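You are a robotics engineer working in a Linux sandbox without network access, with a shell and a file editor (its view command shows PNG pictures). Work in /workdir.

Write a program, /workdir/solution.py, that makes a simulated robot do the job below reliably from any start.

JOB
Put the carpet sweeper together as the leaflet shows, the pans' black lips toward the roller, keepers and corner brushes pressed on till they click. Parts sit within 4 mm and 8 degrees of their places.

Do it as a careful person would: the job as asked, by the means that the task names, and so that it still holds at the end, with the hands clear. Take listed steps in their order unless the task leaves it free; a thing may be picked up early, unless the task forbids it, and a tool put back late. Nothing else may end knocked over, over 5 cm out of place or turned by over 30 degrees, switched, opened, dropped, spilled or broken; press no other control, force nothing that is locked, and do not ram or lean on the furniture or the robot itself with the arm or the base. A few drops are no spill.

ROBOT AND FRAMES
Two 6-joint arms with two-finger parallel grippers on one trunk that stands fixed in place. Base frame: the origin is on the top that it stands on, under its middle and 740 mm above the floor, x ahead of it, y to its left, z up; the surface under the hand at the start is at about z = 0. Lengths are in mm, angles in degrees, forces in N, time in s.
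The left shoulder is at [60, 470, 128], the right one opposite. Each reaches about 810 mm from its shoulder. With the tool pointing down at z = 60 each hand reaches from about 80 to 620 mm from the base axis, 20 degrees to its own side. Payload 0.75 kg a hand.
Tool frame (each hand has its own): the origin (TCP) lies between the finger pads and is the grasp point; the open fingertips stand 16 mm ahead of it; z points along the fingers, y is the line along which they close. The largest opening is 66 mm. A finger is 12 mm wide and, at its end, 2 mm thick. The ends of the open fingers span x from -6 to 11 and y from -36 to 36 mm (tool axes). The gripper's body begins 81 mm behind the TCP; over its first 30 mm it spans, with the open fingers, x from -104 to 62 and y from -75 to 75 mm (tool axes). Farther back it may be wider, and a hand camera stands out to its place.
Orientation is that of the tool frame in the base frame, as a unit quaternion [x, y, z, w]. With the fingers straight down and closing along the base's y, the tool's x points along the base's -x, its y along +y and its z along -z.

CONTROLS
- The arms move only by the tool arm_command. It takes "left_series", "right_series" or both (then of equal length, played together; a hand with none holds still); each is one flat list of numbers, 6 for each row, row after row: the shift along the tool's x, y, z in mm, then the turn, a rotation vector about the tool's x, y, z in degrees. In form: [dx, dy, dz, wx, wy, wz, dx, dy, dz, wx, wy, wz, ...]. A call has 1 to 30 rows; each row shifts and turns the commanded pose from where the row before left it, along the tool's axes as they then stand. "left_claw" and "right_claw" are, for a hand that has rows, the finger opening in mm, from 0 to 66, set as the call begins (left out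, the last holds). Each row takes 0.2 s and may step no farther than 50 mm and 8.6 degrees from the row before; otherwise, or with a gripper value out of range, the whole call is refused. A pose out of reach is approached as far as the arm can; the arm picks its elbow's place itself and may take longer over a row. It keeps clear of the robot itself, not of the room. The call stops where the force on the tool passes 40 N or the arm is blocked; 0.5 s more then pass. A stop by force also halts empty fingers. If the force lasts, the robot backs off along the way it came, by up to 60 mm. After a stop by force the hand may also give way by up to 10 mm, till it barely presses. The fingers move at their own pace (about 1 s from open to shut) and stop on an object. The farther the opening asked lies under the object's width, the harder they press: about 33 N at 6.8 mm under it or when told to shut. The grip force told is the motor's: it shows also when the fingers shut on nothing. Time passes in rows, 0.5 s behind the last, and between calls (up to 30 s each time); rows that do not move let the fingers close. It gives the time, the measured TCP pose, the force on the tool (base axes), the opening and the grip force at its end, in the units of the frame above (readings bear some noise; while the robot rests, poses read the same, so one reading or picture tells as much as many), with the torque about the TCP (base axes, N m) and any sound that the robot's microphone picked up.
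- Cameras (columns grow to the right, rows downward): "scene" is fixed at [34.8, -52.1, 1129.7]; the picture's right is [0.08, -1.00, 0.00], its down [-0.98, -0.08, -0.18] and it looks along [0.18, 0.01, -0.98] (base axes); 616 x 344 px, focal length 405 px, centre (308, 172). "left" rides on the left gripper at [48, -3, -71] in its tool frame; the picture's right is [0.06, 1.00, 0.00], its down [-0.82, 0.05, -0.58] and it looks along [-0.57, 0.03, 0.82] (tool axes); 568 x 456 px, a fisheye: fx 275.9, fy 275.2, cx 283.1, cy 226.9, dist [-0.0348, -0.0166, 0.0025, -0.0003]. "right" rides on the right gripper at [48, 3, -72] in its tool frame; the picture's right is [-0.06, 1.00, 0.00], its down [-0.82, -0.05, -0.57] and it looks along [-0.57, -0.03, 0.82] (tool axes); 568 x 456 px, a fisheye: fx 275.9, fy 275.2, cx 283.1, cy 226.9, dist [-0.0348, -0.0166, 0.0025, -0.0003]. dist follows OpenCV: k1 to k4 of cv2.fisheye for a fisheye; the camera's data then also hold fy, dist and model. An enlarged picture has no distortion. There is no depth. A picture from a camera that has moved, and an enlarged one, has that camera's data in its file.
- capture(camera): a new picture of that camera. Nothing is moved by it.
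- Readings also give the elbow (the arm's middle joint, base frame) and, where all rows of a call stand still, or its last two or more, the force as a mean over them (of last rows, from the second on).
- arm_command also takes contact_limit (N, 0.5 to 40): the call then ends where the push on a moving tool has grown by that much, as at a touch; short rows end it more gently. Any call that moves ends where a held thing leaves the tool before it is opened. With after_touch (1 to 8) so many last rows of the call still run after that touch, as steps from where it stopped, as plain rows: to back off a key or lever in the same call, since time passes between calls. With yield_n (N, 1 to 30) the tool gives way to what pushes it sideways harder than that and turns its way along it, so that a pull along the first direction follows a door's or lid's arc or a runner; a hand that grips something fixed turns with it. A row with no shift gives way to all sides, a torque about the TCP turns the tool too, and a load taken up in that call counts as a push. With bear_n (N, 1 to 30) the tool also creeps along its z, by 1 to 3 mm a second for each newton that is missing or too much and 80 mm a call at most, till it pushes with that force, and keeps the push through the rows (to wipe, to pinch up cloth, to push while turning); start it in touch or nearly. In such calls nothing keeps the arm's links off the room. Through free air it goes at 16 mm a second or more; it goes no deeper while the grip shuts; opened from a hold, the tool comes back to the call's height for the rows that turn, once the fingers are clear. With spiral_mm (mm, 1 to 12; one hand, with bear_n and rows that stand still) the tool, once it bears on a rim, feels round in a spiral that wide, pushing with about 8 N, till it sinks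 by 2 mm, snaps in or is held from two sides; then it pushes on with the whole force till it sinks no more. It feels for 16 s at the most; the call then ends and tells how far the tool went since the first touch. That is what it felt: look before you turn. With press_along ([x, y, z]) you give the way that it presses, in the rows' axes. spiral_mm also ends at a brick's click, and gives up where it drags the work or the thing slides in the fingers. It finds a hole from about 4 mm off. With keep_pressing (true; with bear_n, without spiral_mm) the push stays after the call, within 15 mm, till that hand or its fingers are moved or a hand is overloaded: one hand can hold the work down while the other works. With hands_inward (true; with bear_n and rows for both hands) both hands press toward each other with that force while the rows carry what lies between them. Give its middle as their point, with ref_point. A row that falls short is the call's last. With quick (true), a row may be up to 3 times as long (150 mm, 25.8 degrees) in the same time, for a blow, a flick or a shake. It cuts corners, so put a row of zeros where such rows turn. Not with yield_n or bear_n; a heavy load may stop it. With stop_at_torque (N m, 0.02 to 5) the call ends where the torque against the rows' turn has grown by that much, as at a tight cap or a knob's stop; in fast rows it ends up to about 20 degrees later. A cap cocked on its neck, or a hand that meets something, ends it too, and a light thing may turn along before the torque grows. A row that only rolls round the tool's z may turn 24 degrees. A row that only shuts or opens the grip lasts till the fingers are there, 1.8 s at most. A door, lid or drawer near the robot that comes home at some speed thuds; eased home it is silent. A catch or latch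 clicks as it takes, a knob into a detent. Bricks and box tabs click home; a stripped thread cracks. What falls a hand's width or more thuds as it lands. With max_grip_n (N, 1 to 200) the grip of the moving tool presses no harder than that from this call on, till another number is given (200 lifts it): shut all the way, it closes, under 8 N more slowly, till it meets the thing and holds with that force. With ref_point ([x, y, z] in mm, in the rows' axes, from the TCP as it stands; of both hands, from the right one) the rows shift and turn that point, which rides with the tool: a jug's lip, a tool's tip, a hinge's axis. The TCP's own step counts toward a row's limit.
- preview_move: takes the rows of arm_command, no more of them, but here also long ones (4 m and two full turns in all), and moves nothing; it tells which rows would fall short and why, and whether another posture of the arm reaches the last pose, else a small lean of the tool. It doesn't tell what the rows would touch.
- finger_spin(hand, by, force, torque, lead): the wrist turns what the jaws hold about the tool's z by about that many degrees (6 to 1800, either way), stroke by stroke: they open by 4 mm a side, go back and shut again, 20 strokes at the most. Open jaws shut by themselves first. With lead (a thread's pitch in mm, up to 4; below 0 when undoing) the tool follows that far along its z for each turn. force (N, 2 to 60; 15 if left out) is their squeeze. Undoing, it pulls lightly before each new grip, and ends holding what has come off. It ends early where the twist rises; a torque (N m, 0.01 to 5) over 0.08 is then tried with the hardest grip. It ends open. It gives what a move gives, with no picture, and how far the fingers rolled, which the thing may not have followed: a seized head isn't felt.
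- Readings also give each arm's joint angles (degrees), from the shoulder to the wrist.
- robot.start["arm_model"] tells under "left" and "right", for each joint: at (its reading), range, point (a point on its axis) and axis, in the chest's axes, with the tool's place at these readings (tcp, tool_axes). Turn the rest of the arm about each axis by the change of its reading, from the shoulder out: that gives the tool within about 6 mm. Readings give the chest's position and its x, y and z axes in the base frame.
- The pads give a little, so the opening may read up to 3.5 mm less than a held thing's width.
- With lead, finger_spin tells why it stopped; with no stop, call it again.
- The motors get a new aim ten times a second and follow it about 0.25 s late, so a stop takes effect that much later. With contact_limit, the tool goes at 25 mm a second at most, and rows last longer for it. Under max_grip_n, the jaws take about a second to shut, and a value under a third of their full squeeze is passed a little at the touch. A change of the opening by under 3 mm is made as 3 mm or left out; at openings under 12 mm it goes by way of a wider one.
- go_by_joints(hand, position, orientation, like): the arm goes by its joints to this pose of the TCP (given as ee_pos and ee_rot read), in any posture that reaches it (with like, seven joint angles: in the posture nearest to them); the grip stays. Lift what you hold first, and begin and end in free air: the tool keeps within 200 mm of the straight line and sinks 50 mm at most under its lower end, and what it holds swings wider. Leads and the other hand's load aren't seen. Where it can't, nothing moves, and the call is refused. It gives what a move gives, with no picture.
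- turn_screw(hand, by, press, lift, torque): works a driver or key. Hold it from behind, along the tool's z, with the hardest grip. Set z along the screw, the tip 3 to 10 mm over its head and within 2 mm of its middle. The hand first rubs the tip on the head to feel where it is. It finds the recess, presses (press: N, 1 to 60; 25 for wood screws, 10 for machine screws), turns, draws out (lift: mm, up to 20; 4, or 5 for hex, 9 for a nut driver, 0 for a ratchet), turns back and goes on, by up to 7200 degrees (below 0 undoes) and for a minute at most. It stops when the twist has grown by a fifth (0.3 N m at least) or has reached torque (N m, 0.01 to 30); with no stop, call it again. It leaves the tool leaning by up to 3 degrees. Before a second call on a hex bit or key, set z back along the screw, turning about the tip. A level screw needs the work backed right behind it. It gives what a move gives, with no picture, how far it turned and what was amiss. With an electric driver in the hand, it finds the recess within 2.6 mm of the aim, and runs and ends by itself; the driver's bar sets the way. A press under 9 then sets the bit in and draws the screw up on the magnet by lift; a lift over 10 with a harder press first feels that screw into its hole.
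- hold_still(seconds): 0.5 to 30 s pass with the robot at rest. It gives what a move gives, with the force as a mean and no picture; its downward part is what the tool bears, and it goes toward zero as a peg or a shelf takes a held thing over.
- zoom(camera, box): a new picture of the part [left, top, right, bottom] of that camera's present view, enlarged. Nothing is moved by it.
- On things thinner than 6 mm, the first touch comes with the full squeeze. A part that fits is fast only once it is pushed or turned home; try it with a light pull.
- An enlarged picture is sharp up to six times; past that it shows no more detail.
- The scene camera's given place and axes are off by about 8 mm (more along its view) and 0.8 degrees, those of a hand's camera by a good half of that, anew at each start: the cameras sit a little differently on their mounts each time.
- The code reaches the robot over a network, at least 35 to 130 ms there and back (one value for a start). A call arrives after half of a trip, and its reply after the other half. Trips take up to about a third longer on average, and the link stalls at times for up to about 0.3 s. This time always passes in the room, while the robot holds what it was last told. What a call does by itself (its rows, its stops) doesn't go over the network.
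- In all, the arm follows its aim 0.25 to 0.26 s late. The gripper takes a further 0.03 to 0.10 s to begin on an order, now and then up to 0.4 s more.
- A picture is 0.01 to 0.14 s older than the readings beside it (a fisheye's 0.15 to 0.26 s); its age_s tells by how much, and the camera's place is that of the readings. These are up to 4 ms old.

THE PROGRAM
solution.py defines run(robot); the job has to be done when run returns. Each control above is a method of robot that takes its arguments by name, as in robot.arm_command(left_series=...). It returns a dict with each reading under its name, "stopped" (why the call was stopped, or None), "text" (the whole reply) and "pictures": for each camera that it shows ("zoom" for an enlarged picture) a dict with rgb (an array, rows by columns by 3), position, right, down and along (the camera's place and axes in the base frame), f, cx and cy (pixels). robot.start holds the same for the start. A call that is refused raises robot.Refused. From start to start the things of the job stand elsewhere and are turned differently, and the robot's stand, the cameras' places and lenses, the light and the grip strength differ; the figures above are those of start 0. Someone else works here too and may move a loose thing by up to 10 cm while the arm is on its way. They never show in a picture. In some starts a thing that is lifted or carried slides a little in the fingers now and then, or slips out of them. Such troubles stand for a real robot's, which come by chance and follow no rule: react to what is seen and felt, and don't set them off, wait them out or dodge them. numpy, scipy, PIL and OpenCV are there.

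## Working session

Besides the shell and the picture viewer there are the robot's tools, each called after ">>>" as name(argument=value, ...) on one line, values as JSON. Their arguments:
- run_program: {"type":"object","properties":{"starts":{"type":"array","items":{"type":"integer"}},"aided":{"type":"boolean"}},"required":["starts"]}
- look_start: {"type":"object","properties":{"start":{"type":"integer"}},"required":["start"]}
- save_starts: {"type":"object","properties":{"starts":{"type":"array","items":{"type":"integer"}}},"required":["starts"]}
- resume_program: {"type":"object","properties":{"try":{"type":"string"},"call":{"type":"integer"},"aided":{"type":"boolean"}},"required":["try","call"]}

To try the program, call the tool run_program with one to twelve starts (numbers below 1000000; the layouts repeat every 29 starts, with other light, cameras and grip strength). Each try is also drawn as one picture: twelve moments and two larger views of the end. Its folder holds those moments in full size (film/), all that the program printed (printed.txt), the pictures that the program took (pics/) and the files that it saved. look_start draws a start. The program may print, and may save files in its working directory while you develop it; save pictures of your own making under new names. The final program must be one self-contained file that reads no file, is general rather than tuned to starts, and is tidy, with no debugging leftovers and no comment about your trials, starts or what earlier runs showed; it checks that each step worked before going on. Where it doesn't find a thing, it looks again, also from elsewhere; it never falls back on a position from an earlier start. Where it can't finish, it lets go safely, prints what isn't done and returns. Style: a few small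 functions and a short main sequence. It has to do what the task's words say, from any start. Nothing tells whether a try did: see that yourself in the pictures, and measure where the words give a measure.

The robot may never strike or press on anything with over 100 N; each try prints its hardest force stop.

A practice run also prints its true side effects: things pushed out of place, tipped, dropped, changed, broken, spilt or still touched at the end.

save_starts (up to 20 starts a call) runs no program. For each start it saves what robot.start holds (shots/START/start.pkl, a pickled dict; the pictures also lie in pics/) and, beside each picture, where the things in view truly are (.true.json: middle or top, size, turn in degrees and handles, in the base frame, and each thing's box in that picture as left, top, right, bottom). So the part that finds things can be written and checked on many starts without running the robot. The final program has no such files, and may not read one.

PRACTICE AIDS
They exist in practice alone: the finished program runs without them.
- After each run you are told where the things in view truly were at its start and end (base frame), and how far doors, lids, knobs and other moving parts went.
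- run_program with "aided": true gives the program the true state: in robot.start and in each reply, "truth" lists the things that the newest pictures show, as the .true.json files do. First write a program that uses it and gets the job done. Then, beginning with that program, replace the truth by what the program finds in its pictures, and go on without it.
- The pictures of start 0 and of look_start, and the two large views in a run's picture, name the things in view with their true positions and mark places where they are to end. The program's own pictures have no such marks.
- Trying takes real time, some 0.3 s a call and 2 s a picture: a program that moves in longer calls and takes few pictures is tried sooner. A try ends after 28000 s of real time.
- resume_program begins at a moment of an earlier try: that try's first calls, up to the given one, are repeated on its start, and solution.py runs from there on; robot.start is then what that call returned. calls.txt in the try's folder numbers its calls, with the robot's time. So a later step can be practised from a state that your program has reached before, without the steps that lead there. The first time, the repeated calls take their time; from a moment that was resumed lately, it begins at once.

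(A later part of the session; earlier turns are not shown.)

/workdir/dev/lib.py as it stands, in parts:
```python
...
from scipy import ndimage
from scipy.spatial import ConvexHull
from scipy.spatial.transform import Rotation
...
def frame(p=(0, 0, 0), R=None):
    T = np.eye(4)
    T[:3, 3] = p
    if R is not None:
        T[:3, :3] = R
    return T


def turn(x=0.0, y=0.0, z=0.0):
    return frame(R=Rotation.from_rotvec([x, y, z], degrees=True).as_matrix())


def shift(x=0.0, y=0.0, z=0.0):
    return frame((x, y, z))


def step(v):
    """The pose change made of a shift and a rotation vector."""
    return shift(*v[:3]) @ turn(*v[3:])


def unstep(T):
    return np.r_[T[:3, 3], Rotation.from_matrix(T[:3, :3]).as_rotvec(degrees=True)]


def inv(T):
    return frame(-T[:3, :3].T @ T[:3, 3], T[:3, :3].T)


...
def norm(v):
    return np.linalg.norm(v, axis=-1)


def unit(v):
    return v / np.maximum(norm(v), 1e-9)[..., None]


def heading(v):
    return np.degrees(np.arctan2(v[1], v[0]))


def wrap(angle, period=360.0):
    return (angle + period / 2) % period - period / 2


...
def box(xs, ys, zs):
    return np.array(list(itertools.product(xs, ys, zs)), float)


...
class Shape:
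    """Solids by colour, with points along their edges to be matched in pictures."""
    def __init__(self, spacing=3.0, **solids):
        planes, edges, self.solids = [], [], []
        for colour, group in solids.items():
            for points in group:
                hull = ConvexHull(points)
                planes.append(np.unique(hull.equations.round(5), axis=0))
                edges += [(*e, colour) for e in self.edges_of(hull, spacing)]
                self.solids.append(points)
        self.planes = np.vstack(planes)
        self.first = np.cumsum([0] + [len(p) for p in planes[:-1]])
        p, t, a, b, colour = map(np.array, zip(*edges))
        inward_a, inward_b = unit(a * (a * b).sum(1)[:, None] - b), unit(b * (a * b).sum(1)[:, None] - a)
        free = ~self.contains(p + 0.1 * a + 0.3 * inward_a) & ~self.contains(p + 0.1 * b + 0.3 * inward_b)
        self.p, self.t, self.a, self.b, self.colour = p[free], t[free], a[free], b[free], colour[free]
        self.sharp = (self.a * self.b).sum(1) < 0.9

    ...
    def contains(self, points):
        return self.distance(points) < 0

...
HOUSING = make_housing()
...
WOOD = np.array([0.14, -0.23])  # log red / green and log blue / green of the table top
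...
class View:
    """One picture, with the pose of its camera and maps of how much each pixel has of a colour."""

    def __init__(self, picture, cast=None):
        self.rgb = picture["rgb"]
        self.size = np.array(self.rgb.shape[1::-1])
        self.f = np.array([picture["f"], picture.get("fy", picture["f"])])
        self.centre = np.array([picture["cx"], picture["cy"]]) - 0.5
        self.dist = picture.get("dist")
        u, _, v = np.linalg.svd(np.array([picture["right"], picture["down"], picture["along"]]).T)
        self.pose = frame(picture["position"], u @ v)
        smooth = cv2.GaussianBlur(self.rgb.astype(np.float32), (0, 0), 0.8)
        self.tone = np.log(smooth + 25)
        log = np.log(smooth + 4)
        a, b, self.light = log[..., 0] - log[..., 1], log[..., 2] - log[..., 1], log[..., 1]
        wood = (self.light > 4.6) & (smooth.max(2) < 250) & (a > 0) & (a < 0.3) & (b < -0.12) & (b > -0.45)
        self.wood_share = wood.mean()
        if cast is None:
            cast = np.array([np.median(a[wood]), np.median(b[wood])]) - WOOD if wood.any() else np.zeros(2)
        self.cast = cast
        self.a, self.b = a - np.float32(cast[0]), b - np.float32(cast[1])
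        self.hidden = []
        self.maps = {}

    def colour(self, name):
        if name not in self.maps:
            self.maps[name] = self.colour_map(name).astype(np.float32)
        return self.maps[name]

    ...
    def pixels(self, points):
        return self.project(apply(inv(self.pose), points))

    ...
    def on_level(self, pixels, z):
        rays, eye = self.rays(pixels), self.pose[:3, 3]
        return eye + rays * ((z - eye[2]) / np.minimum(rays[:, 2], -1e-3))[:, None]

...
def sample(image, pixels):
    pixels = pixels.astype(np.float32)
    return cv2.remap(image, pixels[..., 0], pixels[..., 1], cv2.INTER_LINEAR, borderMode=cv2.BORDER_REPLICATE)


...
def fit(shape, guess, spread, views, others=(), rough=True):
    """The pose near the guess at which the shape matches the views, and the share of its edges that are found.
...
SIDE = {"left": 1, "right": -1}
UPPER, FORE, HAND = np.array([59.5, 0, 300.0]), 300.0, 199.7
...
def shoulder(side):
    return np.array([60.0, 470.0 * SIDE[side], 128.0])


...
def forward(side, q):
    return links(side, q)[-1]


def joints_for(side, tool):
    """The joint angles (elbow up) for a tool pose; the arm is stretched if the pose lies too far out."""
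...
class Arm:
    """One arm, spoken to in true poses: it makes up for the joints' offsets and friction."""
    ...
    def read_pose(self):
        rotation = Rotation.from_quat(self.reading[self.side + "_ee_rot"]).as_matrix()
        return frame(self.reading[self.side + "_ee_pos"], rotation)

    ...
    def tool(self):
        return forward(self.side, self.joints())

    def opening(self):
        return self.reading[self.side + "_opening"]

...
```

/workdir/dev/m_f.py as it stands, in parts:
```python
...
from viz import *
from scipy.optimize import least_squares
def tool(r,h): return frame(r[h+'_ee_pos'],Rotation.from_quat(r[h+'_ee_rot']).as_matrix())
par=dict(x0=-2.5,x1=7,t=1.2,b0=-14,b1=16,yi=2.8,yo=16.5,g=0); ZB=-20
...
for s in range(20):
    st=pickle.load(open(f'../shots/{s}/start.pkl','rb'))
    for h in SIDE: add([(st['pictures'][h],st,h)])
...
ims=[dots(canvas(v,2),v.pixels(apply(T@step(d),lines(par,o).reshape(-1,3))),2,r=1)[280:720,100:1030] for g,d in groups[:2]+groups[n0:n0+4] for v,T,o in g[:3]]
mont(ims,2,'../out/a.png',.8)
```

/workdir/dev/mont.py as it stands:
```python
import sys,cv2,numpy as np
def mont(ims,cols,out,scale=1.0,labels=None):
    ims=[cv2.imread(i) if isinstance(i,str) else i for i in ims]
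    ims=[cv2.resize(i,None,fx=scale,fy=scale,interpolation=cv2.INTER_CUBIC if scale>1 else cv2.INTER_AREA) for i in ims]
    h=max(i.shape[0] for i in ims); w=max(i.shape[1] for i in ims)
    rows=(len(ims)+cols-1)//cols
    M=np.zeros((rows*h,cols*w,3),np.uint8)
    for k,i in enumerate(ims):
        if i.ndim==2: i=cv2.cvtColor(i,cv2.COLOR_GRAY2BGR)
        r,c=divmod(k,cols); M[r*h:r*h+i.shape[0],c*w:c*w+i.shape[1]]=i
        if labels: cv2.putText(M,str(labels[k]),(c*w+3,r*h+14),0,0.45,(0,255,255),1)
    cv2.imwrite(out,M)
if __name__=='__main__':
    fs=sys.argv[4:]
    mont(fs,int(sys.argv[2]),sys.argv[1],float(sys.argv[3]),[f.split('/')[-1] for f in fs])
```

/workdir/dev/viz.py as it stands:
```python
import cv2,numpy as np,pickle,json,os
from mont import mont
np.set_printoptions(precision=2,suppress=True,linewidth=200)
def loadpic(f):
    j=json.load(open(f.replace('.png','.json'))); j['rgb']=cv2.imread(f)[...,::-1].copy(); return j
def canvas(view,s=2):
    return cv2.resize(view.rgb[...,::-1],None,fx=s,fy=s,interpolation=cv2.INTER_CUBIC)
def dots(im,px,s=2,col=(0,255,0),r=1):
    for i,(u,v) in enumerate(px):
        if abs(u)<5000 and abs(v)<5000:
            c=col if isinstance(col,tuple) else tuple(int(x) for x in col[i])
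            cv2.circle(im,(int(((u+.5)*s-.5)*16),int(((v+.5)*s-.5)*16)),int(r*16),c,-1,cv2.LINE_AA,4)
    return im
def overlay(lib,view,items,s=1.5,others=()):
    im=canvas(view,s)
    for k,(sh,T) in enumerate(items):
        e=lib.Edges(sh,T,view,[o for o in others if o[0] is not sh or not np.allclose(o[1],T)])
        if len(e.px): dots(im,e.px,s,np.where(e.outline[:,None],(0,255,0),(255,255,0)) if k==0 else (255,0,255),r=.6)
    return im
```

```bash
cd /workdir/dev
cat p5_arm.py; python3 - <<'E'
import json
for t in json.load(open('/workdir/shots/3/pics/000_scene.true.json'))['things']: print(t)
E
```

```text
# ---------------------------------------------------------------- moving an arm

class Setback(Exception):
    """A step did not come off; the reason is the message."""


class Arm:
    """One arm, spoken to in true poses: it makes up for the joints' offsets and friction."""

    def __init__(self, robot, side):
        self.robot, self.side, self.reading = robot, side, robot.start
        self.offsets, self.mount = np.zeros(6), np.zeros(6)
        self.camera = inv(self.read_pose()) @ View(robot.start["pictures"][side]).pose
        self.command = self.read_pose()
        self.learnt = np.zeros((3, 6))
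        self.heard = ""

    def read_pose(self):
        rotation = Rotation.from_quat(self.reading[self.side + "_ee_rot"]).as_matrix()
        return frame(self.reading[self.side + "_ee_pos"], rotation)

    def joints(self):
        return joints_for(self.side, self.read_pose()) + self.offsets

    def tool(self):
        return forward(self.side, self.joints())

    def opening(self):
        return self.reading[self.side + "_opening"]

    def aim(self, q, way):
        """The command that brings the joints to q, each going its way (1, -1, or 0 to stay stuck)."""
        out = norm(forward(self.side, q)[:2, 3] - shoulder(self.side)[:2])
        sag = np.array([0, -0.0024 * out, -0.5, 0, 0, 0])
        friction = np.array([0.22, 0.1 + 0.0013 * out, 0.6, 0.22, 0.25, 0.3])
        learnt = np.where(way == 0, self.learnt[1:].mean(0), self.learnt[way, range(6)])
        return forward(self.side, q - self.offsets + sag + friction * way + learnt)

    def tie(self):
        """Makes the command known, after a start or a stop."""
        self.command = self.read_pose()
        self.reading = self.robot.go_by_joints(hand=self.side, position=self.command[:3, 3].tolist(),
                                               orientation=self.reading[self.side + "_ee_rot"])

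    def send(self, poses, opening=None, **options):
        rows = []
        for pose in poses:
            change = unstep(inv(self.command) @ pose)
            pieces = int(max(norm(change[:3]) / 48, norm(change[3:]) / 8.3)) + 1
            for left in range(pieces, 0, -1):
                rows.append(unstep(inv(self.command) @ pose) / left)
                self.command = self.command @ step(rows[-1])
        if opening is not None:
            options[self.side + "_claw"] = float(opening)
        for i in range(0, len(rows), 30):
            series = {self.side + "_series": np.ravel(rows[i:i + 30]).tolist()}
            self.reading = self.robot.arm_command(**series, **options)
            if self.reading["stopped"]:
                self.command = self.read_pose()
                raise Setback(self.reading["stopped"])

    def follow(self, path, learn=True, rest=0, **options):
        """Moves through a list of joint angles."""
        ways = np.diff([self.joints(), *path], axis=0)
        ways = (np.sign(ways) * (np.abs(ways) > 0.02)).astype(int)
        poses = [self.aim(q, way) for q, way in zip(path, ways)]
        self.send(poses + poses[-1:] * (1+(rest>0)) + [self.aim(path[-1], 0 * ways[-1])] * rest, **options)
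        if learn:
            self.learnt[ways[-1], range(6)] += 0.25 * np.clip(path[-1] - self.joints(), -0.5, 0.5)

    def route(self, start, goal, pace=35.0):
        """Joint angles from pose to pose: straight if they are near, else swinging round the shoulder."""
        a, b = joints_for(self.side, start), joints_for(self.side, goal)
        length = norm(goal[:3, 3] - start[:3, 3])
        count = int(max(length / pace, np.abs(b - a).max() / 7)) + 1
        path = []
        for f in np.arange(1, count + 1) / count:
            pose = forward(self.side, a + f * (b - a))
            first = 0 if length < 150 else 2
            pose[first:3, 3] = (start + f * (goal - start))[first:3, 3]
            path.append(joints_for(self.side, pose))
        return path

    def move(self, *goals, pace=35.0, **options):
        poses = [self.tool(), *goals]
        self.follow([q for a, b in zip(poses, poses[1:]) for q in self.route(a, b, pace)], **options)
{'name': 'carpet sweeper housing', 'centre': [328.0, -4.0, 24.0], 'size': [260.0, 228.0, 47.0], 'yaw': -87.0, 'tilt': 0, 'foot_top_z': [0.0, 47.0], 'box': [230, 131, 358, 245]}
{'name': 'brush roller', 'centre': [467.0, 300.0, 29.0], 'size': [190.0, 43.0, 43.0], 'yaw': -90.0, 'tilt': 11, 'foot_top_z': [4.0, 54.0], 'box': [123, 149, 199, 179]}
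{'name': 'sweeper comb', 'centre': [403.0, 300.0, 31.0], 'size': [190.0, 5.0, 49.0], 'yaw': -90.0, 'tilt': 0, 'foot_top_z': [6.0, 55.0], 'box': [125, 175, 204, 199]}
{'name': 'dust pan', 'centre': [475.0, -310.0, 30.0], 'size': [165.0, 62.0, 52.0], 'yaw': -90.0, 'tilt': 0, 'foot_top_z': [4.0, 56.0], 'box': [357, 93, 425, 129]}
{'name': 'sweeper wheel', 'centre': [309.0, -214.0, 31.0], 'size': [42.0, 50.0, 50.0], 'yaw': -90.0, 'tilt': 11, 'foot_top_z': [2.0, 60.0], 'box': [368, 162, 384, 182]}
{'name': 'sweeper wheel', 'centre': [309.0, -278.0, 31.0], 'size': [42.0, 50.0, 50.0], 'yaw': -90.0, 'tilt': 11, 'foot_top_z': [2.0, 60.0], 'box': [392, 156, 409, 176]}
{'name': 'sweeper comb', 'centre': [358.0, 300.0, 31.0], 'size': [190.0, 5.0, 49.0], 'yaw': -90.0, 'tilt': 0, 'foot_top_z': [6.0, 55.0], 'box': [127, 192, 207, 216]}
{'name': 'dust pan', 'centre': [388.0, -310.0, 30.0], 'size': [165.0, 62.0, 52.0], 'yaw': -90.0, 'tilt': 0, 'foot_top_z': [4.0, 56.0], 'box': [367, 117, 437, 158]}
{'name': 'sweeper wheel', 'centre': [309.0, -342.0, 31.0], 'size': [42.0, 50.0, 50.0], 'yaw': -90.0, 'tilt': 11, 'foot_top_z': [2.0, 60.0], 'box': [416, 150, 432, 170]}
{'name': 'sweeper wheel', 'centre': [309.0, -406.0, 31.0], 'size': [42.0, 50.0, 50.0], 'yaw': -90.0, 'tilt': 11, 'foot_top_z': [2.0, 60.0], 'box': [440, 144, 456, 164]}
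{'name': 'axle keeper', 'centre': [311.0, 140.0, 6.0], 'size': [12.0, 176.0, 23.0], 'yaw': -86.0, 'tilt': 90, 'foot_top_z': [0.0, 12.0], 'box': [225, 177, 249, 242]}
{'name': 'corner brush', 'centre': [137.0, -35.0, 12.0], 'size': [23.0, 23.0, 23.0], 'yaw': -93.0, 'tilt': 0, 'foot_top_z': [0.0, 23.0], 'box': [321, 252, 331, 263]}
{'name': 'corner brush', 'centre': [173.0, -390.0, 12.0], 'size': [23.0, 23.0, 23.0], 'yaw': -67.0, 'tilt': 0, 'foot_top_z': [0.0, 23.0], 'box': [455, 201, 466, 213]}
{'name': 'axle keeper', 'centre': [215.0, 346.0, 15.0], 'size': [12.0, 176.0, 23.0], 'yaw': 139.0, 'tilt': 1, 'foot_top_z': [2.0, 27.0], 'box': [126, 248, 193, 286]}
{'name': 'corner brush', 'centre': [357.0, -514.0, 12.0], 'size': [23.0, 23.0, 23.0], 'yaw': -20.0, 'tilt': 0, 'foot_top_z': [0.0, 23.0], 'box': [472, 126, 483, 137]}
{'name': 'corner brush', 'centre': [132.0, -221.0, 12.0], 'size': [23.0, 23.0, 23.0], 'yaw': -168.0, 'tilt': 0, 'foot_top_z': [0.0, 23.0], 'box': [396, 234, 406, 245]}
```

```bash
cd /workdir; python3 dev/mont.py out/a.png 3 1 shots/{2,3,7,11,24,25,26,9,28}/pics/000_scene.png
```

```text
(no output)
```

View /workdir/out/a.png

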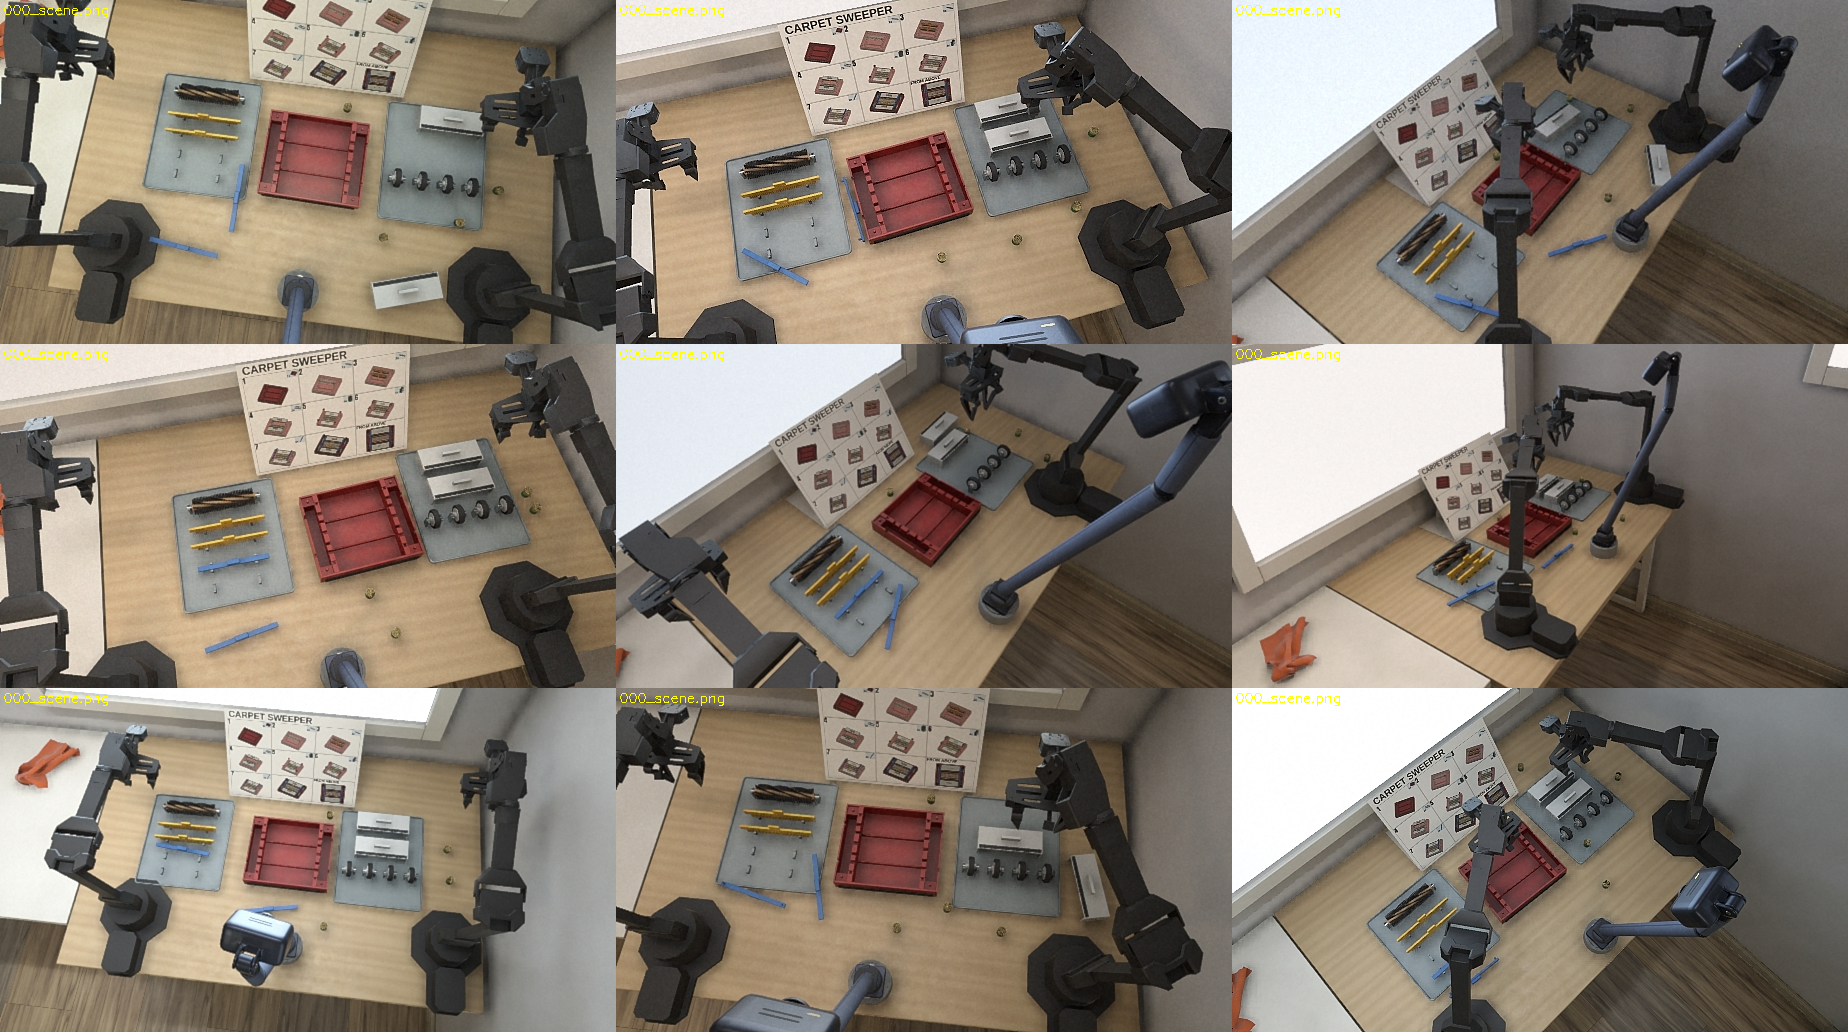

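```bash
cd /workdir/dev; export OMP_NUM_THREADS=1; cat > t12.py <<'E'
from lib import *
from viz import *
ims=[]
def truth(s):
    T={}
    for c in ('scene','left','right'):
        for t in json.load(open(f'../shots/{s}/pics/000_{c}.true.json'))['things']: T[(t['name'],*t['centre'])]=t
    return list(T.values())
im=np.full((800,1500,3),255,np.uint8); P=lambda x,y:(int(750-y),int(700-x))
for s in range(29):
    for t in truth(s):
        x,y,z=t['centre']; n=t['name']; a=np.radians(t['yaw'])
        if 'corner' in n: cv2.circle(im,P(x,y),11,(0,140,0),1); cv2.putText(im,str(s),P(x-4,y+8),0,.35,(0,0,0))
        if 'keeper' in n: d=88*np.array([-np.sin(a),np.cos(a)]); cv2.line(im,P(x+d[0],y+d[1]),P(x-d[0],y-d[1]),(255,0,0)); cv2.putText(im,str(s),P(x,y),0,.35,(0,0,0))
        if 'pan' in n: cv2.polylines(im,[np.int32([P(*p) for p in cv2.boxPoints(((x,y),(165,62),t['yaw']))])],1,(120,120,120))
        if 'housing' in n: cv2.circle(im,P(x,y),3,(0,0,255),-1)
for y in (470,-470): cv2.circle(im,P(60,y),100,(0,0,0),2); cv2.circle(im,P(60,y),590,(0,200,200),1)
cv2.circle(im,P(0,0),45,(0,0,0),2)
ims=[cv2.resize(im,None,fx=.8,fy=.8,interpolation=cv2.INTER_AREA)]; cv2.imwrite('../out/b.png',ims[0]); ims=[]
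for s in (0,2,11,26,13,9):
    v=View(pickle.load(open(f'../shots/{s}/start.pkl','rb'))['pictures']['scene'])
    y,x=np.meshgrid(np.arange(900,-900,-2.),np.arange(850,-150,-2.)); px=v.pixels(np.c_[x.ravel(),y.ravel(),0*x.ravel()]).reshape(*x.shape,2); r=sample(v.rgb[...,::-1].copy(),px)
    for k in range(-800,900,100): cv2.line(r,((900-k)//2,0),((900-k)//2,999),(0,200,0)); cv2.putText(r,str(k),((900-k)//2,490),0,.35,(0,0,255)); cv2.line(r,(0,(850-k)//2),(999,(850-k)//2),(0,200,0)); cv2.putText(r,str(k),(0,(850-k)//2),0,.35,(0,0,255))
    ims.append(r)
mont(ims,2,'../out/a.png',1,[0,2,11,26,13,9])
E
python3 t12.py
```

```text
(no output)
```

View /workdir/out/b.png

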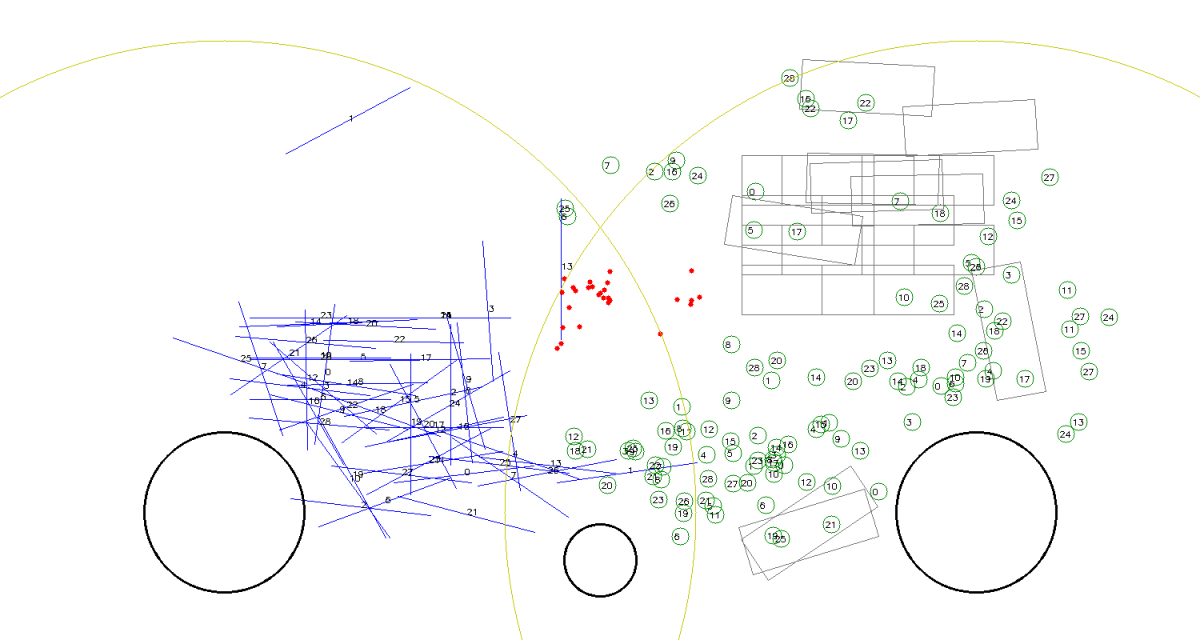

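View /workdir/out/a.png

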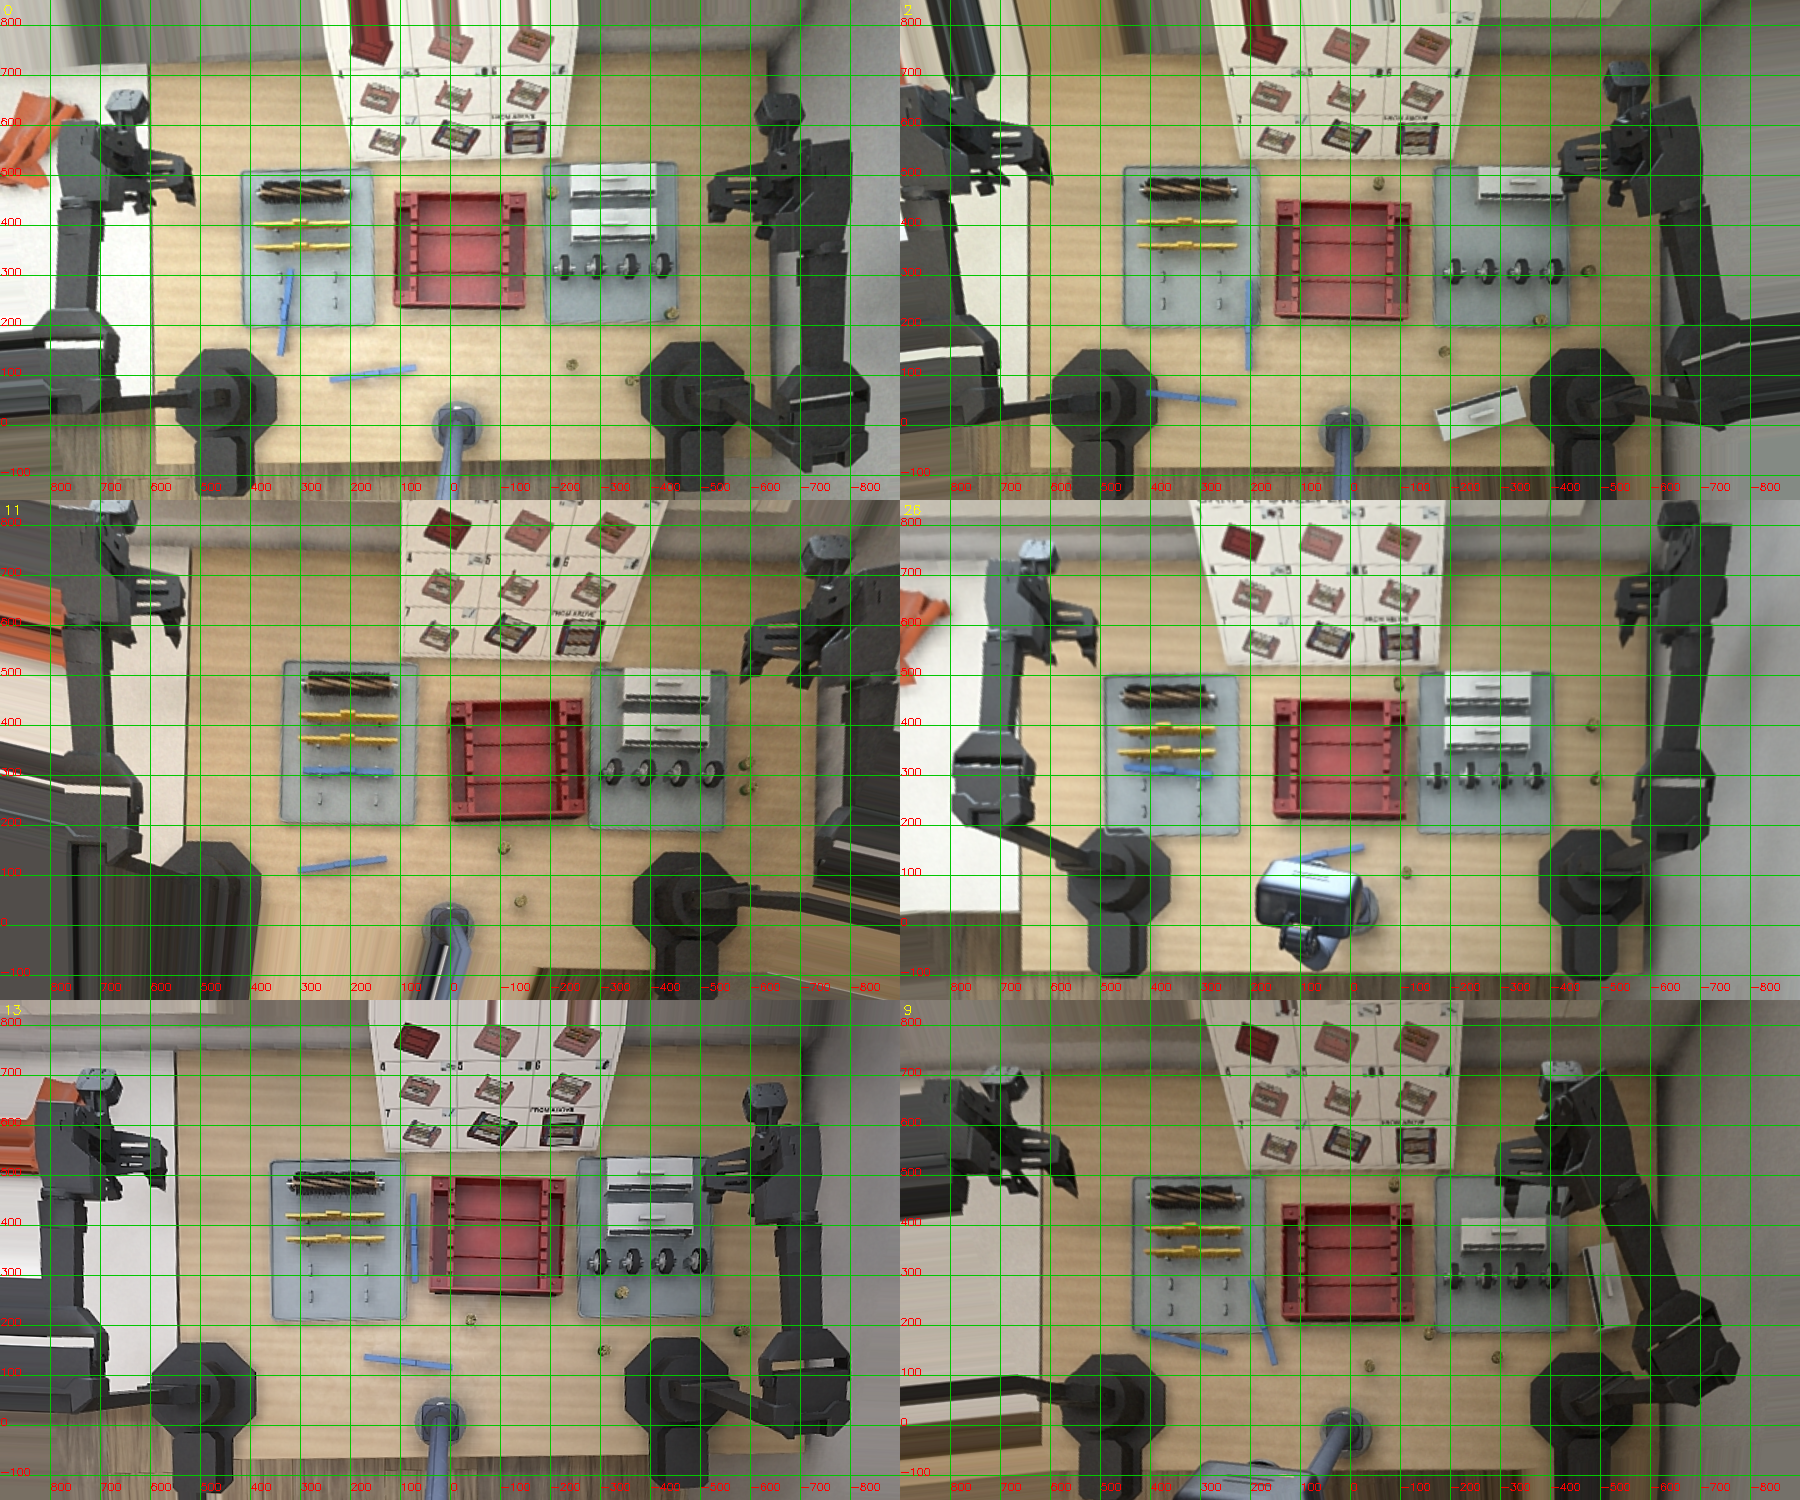

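```bash
cd /workdir/dev
cat >> p2_shapes.py <<'E'

# In the tool's axes, with the gripper shut: the end of one finger, and all of it.
FINGER_END = np.vstack([box((-1.7, 8.6), (0.1, 0.2), (16,)), box((-13.9, 16), (3.2, 15), (-20,))])
FINGER = Shape(50, dark=[np.vstack([FINGER_END, box((-26, 33), (4, 29), (-55,))])])
MIRROR = np.diag([1.0, -1.0, 1.0, 1.0])
OPEN = 66.0
E
python3 - <<'E'
s=open('p5_arm.py').read()
s=s.replace('''        self.camera = inv(self.read_pose()) @ View(robot.start["pictures"][side]).pose
''','''        first = View(robot.start["pictures"][side])
        self.camera, self.cast, self.wood_share = inv(self.read_pose()) @ first.pose, first.cast, first.wood_share
''')
s=s.replace('''    def aim(''','''    def eye(self, read_joints):
        return forward(self.side, read_joints + self.offsets) @ step(self.mount) @ self.camera

    def look(self):
        view = View(self.robot.capture(camera=self.side)["pictures"][self.side])
        if view.wood_share > self.wood_share:
            self.cast, self.wood_share = view.cast, view.wood_share
        view.balance(self.cast)
        view.read_joints = joints_for(self.side, view.pose @ inv(self.camera))
        view.opening = self.opening()
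        return self.place_view(view)

    def place_view(self, view):
        view.pose, view.tool = self.eye(view.read_joints), forward(self.side, view.read_joints + self.offsets)
        view.hidden = [(FINGER, view.tool @ side @ shift(y=view.opening / 2), 1.0) for side in (np.eye(4), MIRROR)]
        return view

    def aim(''')
open('p5_arm.py','w').write(s)
s=open('p3_vision.py').read()
s=s.replace("def __init__(self, picture, cast=None):","def __init__(self, picture):")
s=s.replace('''        if cast is None:
            cast = np.array([np.median(a[wood]), np.median(b[wood])]) - WOOD if wood.any() else np.zeros(2)
        self.cast = cast
        self.a, self.b = a - np.float32(cast[0]), b - np.float32(cast[1])
        self.hidden = []
        self.maps = {}
''','''        self.a, self.b, self.cast, self.hidden, self.maps = a, b, np.zeros(2), [], {}
        if wood.any():
            self.balance(np.array([np.median(a[wood]), np.median(b[wood])]) - WOOD)

    def balance(self, cast):
        self.a += self.cast[0] - cast[0]
        self.b += self.cast[1] - cast[1]
        self.cast = cast
''')
open('p3_vision.py','w').write(s)
s=open('p1_geom.py').read()
s=s.replace("from scipy.spatial import ConvexHull","from scipy.optimize import least_squares\nfrom scipy.spatial import ConvexHull")
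open('p1_geom.py','w').write(s)
s=open('p4_kin.py').read()
s+='''

def reach_of(side, tool):
    return norm(tool[:3, 3] - HAND * tool[:3, 2] - shoulder(side))


def facing(side, target, depth, lean=0.0, sway=0.0, spin=0.0):
    """A tool pose from which the hand's camera sees a point, drawn back to where the arm reaches it."""
    outward = unit((target - shoulder(side)) * [1, 1, 0])
    pose = frame(target) @ turn(z=heading(outward)) @ turn(y=180 - lean) @ turn(x=sway) @ turn(z=spin)
    pose = pose @ shift(-15, 0, -depth)
    while reach_of(side, pose) > 560:
        pose[:3, 3] -= 5 * outward
    return pose
'''
open('p4_kin.py','w').write(s)
E
cat > p6_cal.py <<'E'


# ---------------------------------------------------------------- calibration

def outlines(view, mask, z, least=12):
    """For each patch of a mask, its outline as it would lie on a level."""
    contours, _ = cv2.findContours(mask.astype(np.uint8), cv2.RETR_EXTERNAL, cv2.CHAIN_APPROX_NONE)
    return [view.on_level(c[:, 0], z) for c in contours if cv2.contourArea(c) >= least]


def rectangle(points):
    """Middle, heading of the long side, length and width of the smallest rectangle round points."""
    middle, (a, b), angle = cv2.minAreaRect(points[:, :2].astype(np.float32))
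    return np.array(middle), angle + 90 * (b > a), max(a, b), min(a, b)


def find_housing(view):
    """The housing's pose in a view that shows a good part of it, or None."""
    best, best_share = None, 0.4
    for points in outlines(view, view.colour("red") > 0.5, 30, 300):
        middle, angle, length, width = rectangle(points)
        if 150 < length < 420 and 100 < middle[0] < 560 and abs(middle[1]) < 350:
            guess = shift(*middle) @ turn(z=wrap(angle, 90))
            pose, share = fit(HOUSING, guess, [25, 25, 12, 1.5, 1.5, 5], [view])
            if share > best_share:
                best, best_share = pose, share
    return best


def fit_mount(arm, views):
    """Where the camera sits on the hand, from the open fingers' ends in its pictures."""
    end = FINGER_END + [0, OPEN / 2, 0]
    ends = Shape(1.0, dark=[end, end * [1, -1, 1]])
    ends.keep(ends.p[:, 2] > -19)
    for view in views:
        view.pose, view.hidden = arm.camera, []
    pose, share = max((fit(ends, np.eye(4), [5, 5, 5, 0.5, 0.5, 0.5], views) for _ in range(3)), key=lambda f: f[1])
    arm.mount = unstep(inv(pose))
    return pose, share


def solve_offsets(sightings, fingers, housing):
    """Sets the arms' offsets so that all sightings of the housing agree; gives its pose and their misses."""
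    arms = list(fingers)

    def use(x):
        for arm, part in zip(arms, x[3:].reshape(-1, 12)):
            arm.offsets, arm.mount = part[:6], part[6:]
        return shift(*x[:2]) @ turn(z=x[2])

    def misses(x):
        back = inv(use(x))
        return np.array([unstep(back @ arm.eye(q) @ seen) * [1, 1, 1, 3, 3, 3] for arm, q, seen in sightings])

    def cost(x):
        return np.concatenate([misses(x).ravel() / 0.5] + [
            np.r_[arm.offsets / 3, arm.mount / [6, 6, 6, 0.6, 0.6, 0.6],
                  unstep(step(arm.mount) @ fingers[arm]) / [0.3, 0.2, 0.4, 0.7, 0.7, 0.4]] for arm in arms])

    start = np.concatenate([housing[:2, 3], [heading(housing[:2, 0])]] + [np.r_[a.offsets, a.mount] for a in arms])
    x = least_squares(cost, start, loss="soft_l1", f_scale=2, max_nfev=15).x
    return use(x), norm(misses(x))
E
python3 - <<'E'
s=open('/workdir/dev/p1_geom.py').read()
s=s.replace('''        p, t, a, b, colour = map(np.array, zip(*edges))
''','''        self.p, self.t, self.a, self.b, self.colour = map(np.array, zip(*edges))
        p, a, b = self.p, self.a, self.b
''')
s=s.replace('''        free = ~self.contains(p + 0.1 * a + 0.3 * inward_a) & ~self.contains(p + 0.1 * b + 0.3 * inward_b)
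        self.p, self.t, self.a, self.b, self.colour = p[free], t[free], a[free], b[free], colour[free]
        self.sharp''','''        self.keep(~self.contains(p + 0.1 * a + 0.3 * inward_a) & ~self.contains(p + 0.1 * b + 0.3 * inward_b))

    def keep(self, which):
        self.p, self.t, self.a, self.b, self.colour = (v[which] for v in (self.p, self.t, self.a, self.b, self.colour))
        self.sharp''')
open('/workdir/dev/p1_geom.py','w').write(s)
E
./build.sh; export OMP_NUM_THREADS=1; cat > t13.py <<'E'
from lib import *
from viz import *
import time
class R: pass
for run in ('008_start0','008_start1','008_start8'):
    st,log=pickle.load(open(f'../runs/{run}/log.pkl','rb')); r=R(); r.start=st
    for h in SIDE:
        a=Arm(r,h); V=[View(l[4]['pictures'][h]) for l in log if l[0]=='cal' and l[1]==h]; t=time.time()
        for vs in ([View(st['pictures'][h])],V[:2],V[2:5]):
            T,q=fit_mount(a,vs); print(run,h,unstep(T),round(q,2))
for s in range(40):
    st=pickle.load(open(f'../shots/{s}/start.pkl','rb')); T=find_housing(View(st['pictures']['scene'])); t=[t for t in json.load(open(f'../shots/{s}/pics/000_scene.true.json'))['things'] if 'housing' in t['name']]
    print(s,None if T is None or not t else unstep(inv(shift(*t[0]['centre'][:2])@turn(z=t[0]['yaw']+90))@T).round(),end='; ')
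E
python3 t13.py
```

```text
008_start0 left [-10.91  -6.79   5.23   0.3   -0.55   0.07] 0.72
008_start0 left [-10.91  -6.61   5.29   0.69  -0.66   0.37] 0.74
008_start0 left [-10.93  -6.64   5.38   0.65  -0.54   0.3 ] 0.76
008_start0 right [ 1.86 -0.12 -4.7  -0.5   0.01 -0.1 ] 0.86
008_start0 right [ 1.9  -0.17 -4.82 -0.51 -0.12 -0.17] 0.83
008_start0 right [ 1.88 -0.2  -4.72 -0.64 -0.07 -0.22] 0.86
008_start1 left [ 0.23 -1.29  0.17  0.24  0.11 -0.04] 0.75
008_start1 left [ 0.19 -1.33  0.16  0.28 -0.18 -0.08] 0.82
008_start1 left [ 0.2  -1.34  0.15  0.16 -0.05 -0.11] 0.81
008_start1 right [-2.15  0.85  3.37 -0.05 -0.22 -0.35] 0.87
008_start1 right [-2.07  0.78  3.24  0.   -0.29 -0.39] 0.85
008_start1 right [-2.12  0.7   3.33 -0.16 -0.31 -0.51] 0.86
008_start8 left [ 7.78  1.94 -5.43  0.01 -0.23  0.35] 0.87
008_start8 left [ 7.83  2.01 -5.6  -0.02 -0.01  0.41] 0.9
008_start8 left [ 7.83  2.05 -5.67  0.03 -0.05  0.46] 0.89
008_start8 right [ 1.04 -2.53  5.7   0.28  0.17 -0.13] 0.88
008_start8 right [ 1.   -2.66  5.7   0.22 -0.04 -0.28] 0.87
008_start8 right [ 1.05 -2.73  5.72  0.19  0.22 -0.35] 0.84
0 [  1. -10. -21.  -1.   0.   0.]; 1 [-12.  -5.  -0.   0.  -0.  -1.]; 2 [-9. 13.  4.  0.  0. -0.]; 3 [18. -6. -3. -0. -1. -2.]; 4 [18.  4. -7. -1. -0.  0.]; 5 [ 1. -5.  4.  0. -1.  0.]; 6 [  6. -10.   2.  -1.  -0.  -0.]; 7 [ -3. -10. -18.  -0.   0.  -0.]; 8 [24. -8.  3.  1. -2. -0.]; 9 [-15.   8. -21.  -0.   1.   0.]; 10 [-6. -4. -7. -0.  1. -0.]; 11 [-8.  1. -0.  0. -0. -2.]; 12 [ 38. -15.   4.  -0.  -2.   0.]; 13 [11. 23. -5.  1.  0.  1.]; 14 [21. 10.  3.  1. -1. -0.]; 15 [  5.   8. -18.   0.   0.  -1.]; 16 [-14.  -6.   2.   0.  -0.  -0.]; 17 [ -6. -27.  -3.  -1.   0.   1.]; 18 [-17.   5. -21.   1.   1.   0.]; 19 [-12. -17.  -7.  -0.   0.  -0.]; 20 [ 13.  18. -17.   1.   0.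  -0.]; 21 [ 3.  2. -7.  1. -0.  0.]; 22 [-4. -3. -3. -0. -1.  1.]; 23 [ 2. -2.  8.  1. -1. -1.]; 24 [ 19. -14.  -7.  -1.  -0.  -1.]; 25 [-44. -41. -17.   0.   1.  36.]; 26 [33. -8. -9. -0. -1.  0.]; 27 [  5.  14. -14.   1.   0.  -0.]; 28 [  4.  12. -27.   1.  -0.  -0.]; 29 [ -3.   3. -11.  -0.   0.  -0.]; 30 [  4.   7. -10.   1.  -1.   0.]; 31 [-19.  16. -19.   1.  -0.  -0.]; 32 [-23.   6.  -9.   0.   0.  -0.]; 33 [ -1.  -1. -13.  -0.   1.   0.]; 34 [  8.   4. -16.   1.   0.   1.]; 35 [-1. -7. -1. -1. -0. -1.]; 36 [ -2. -24.  -0.  -0.  -1.  -0.]; 37 [ -6. -14. -19.  -0.   0.   0.]; 38 [ 11.  -9. -19.  -0.   1.   0.]; 39 [23. -5. 19. -0. -2.  0.]; 
```

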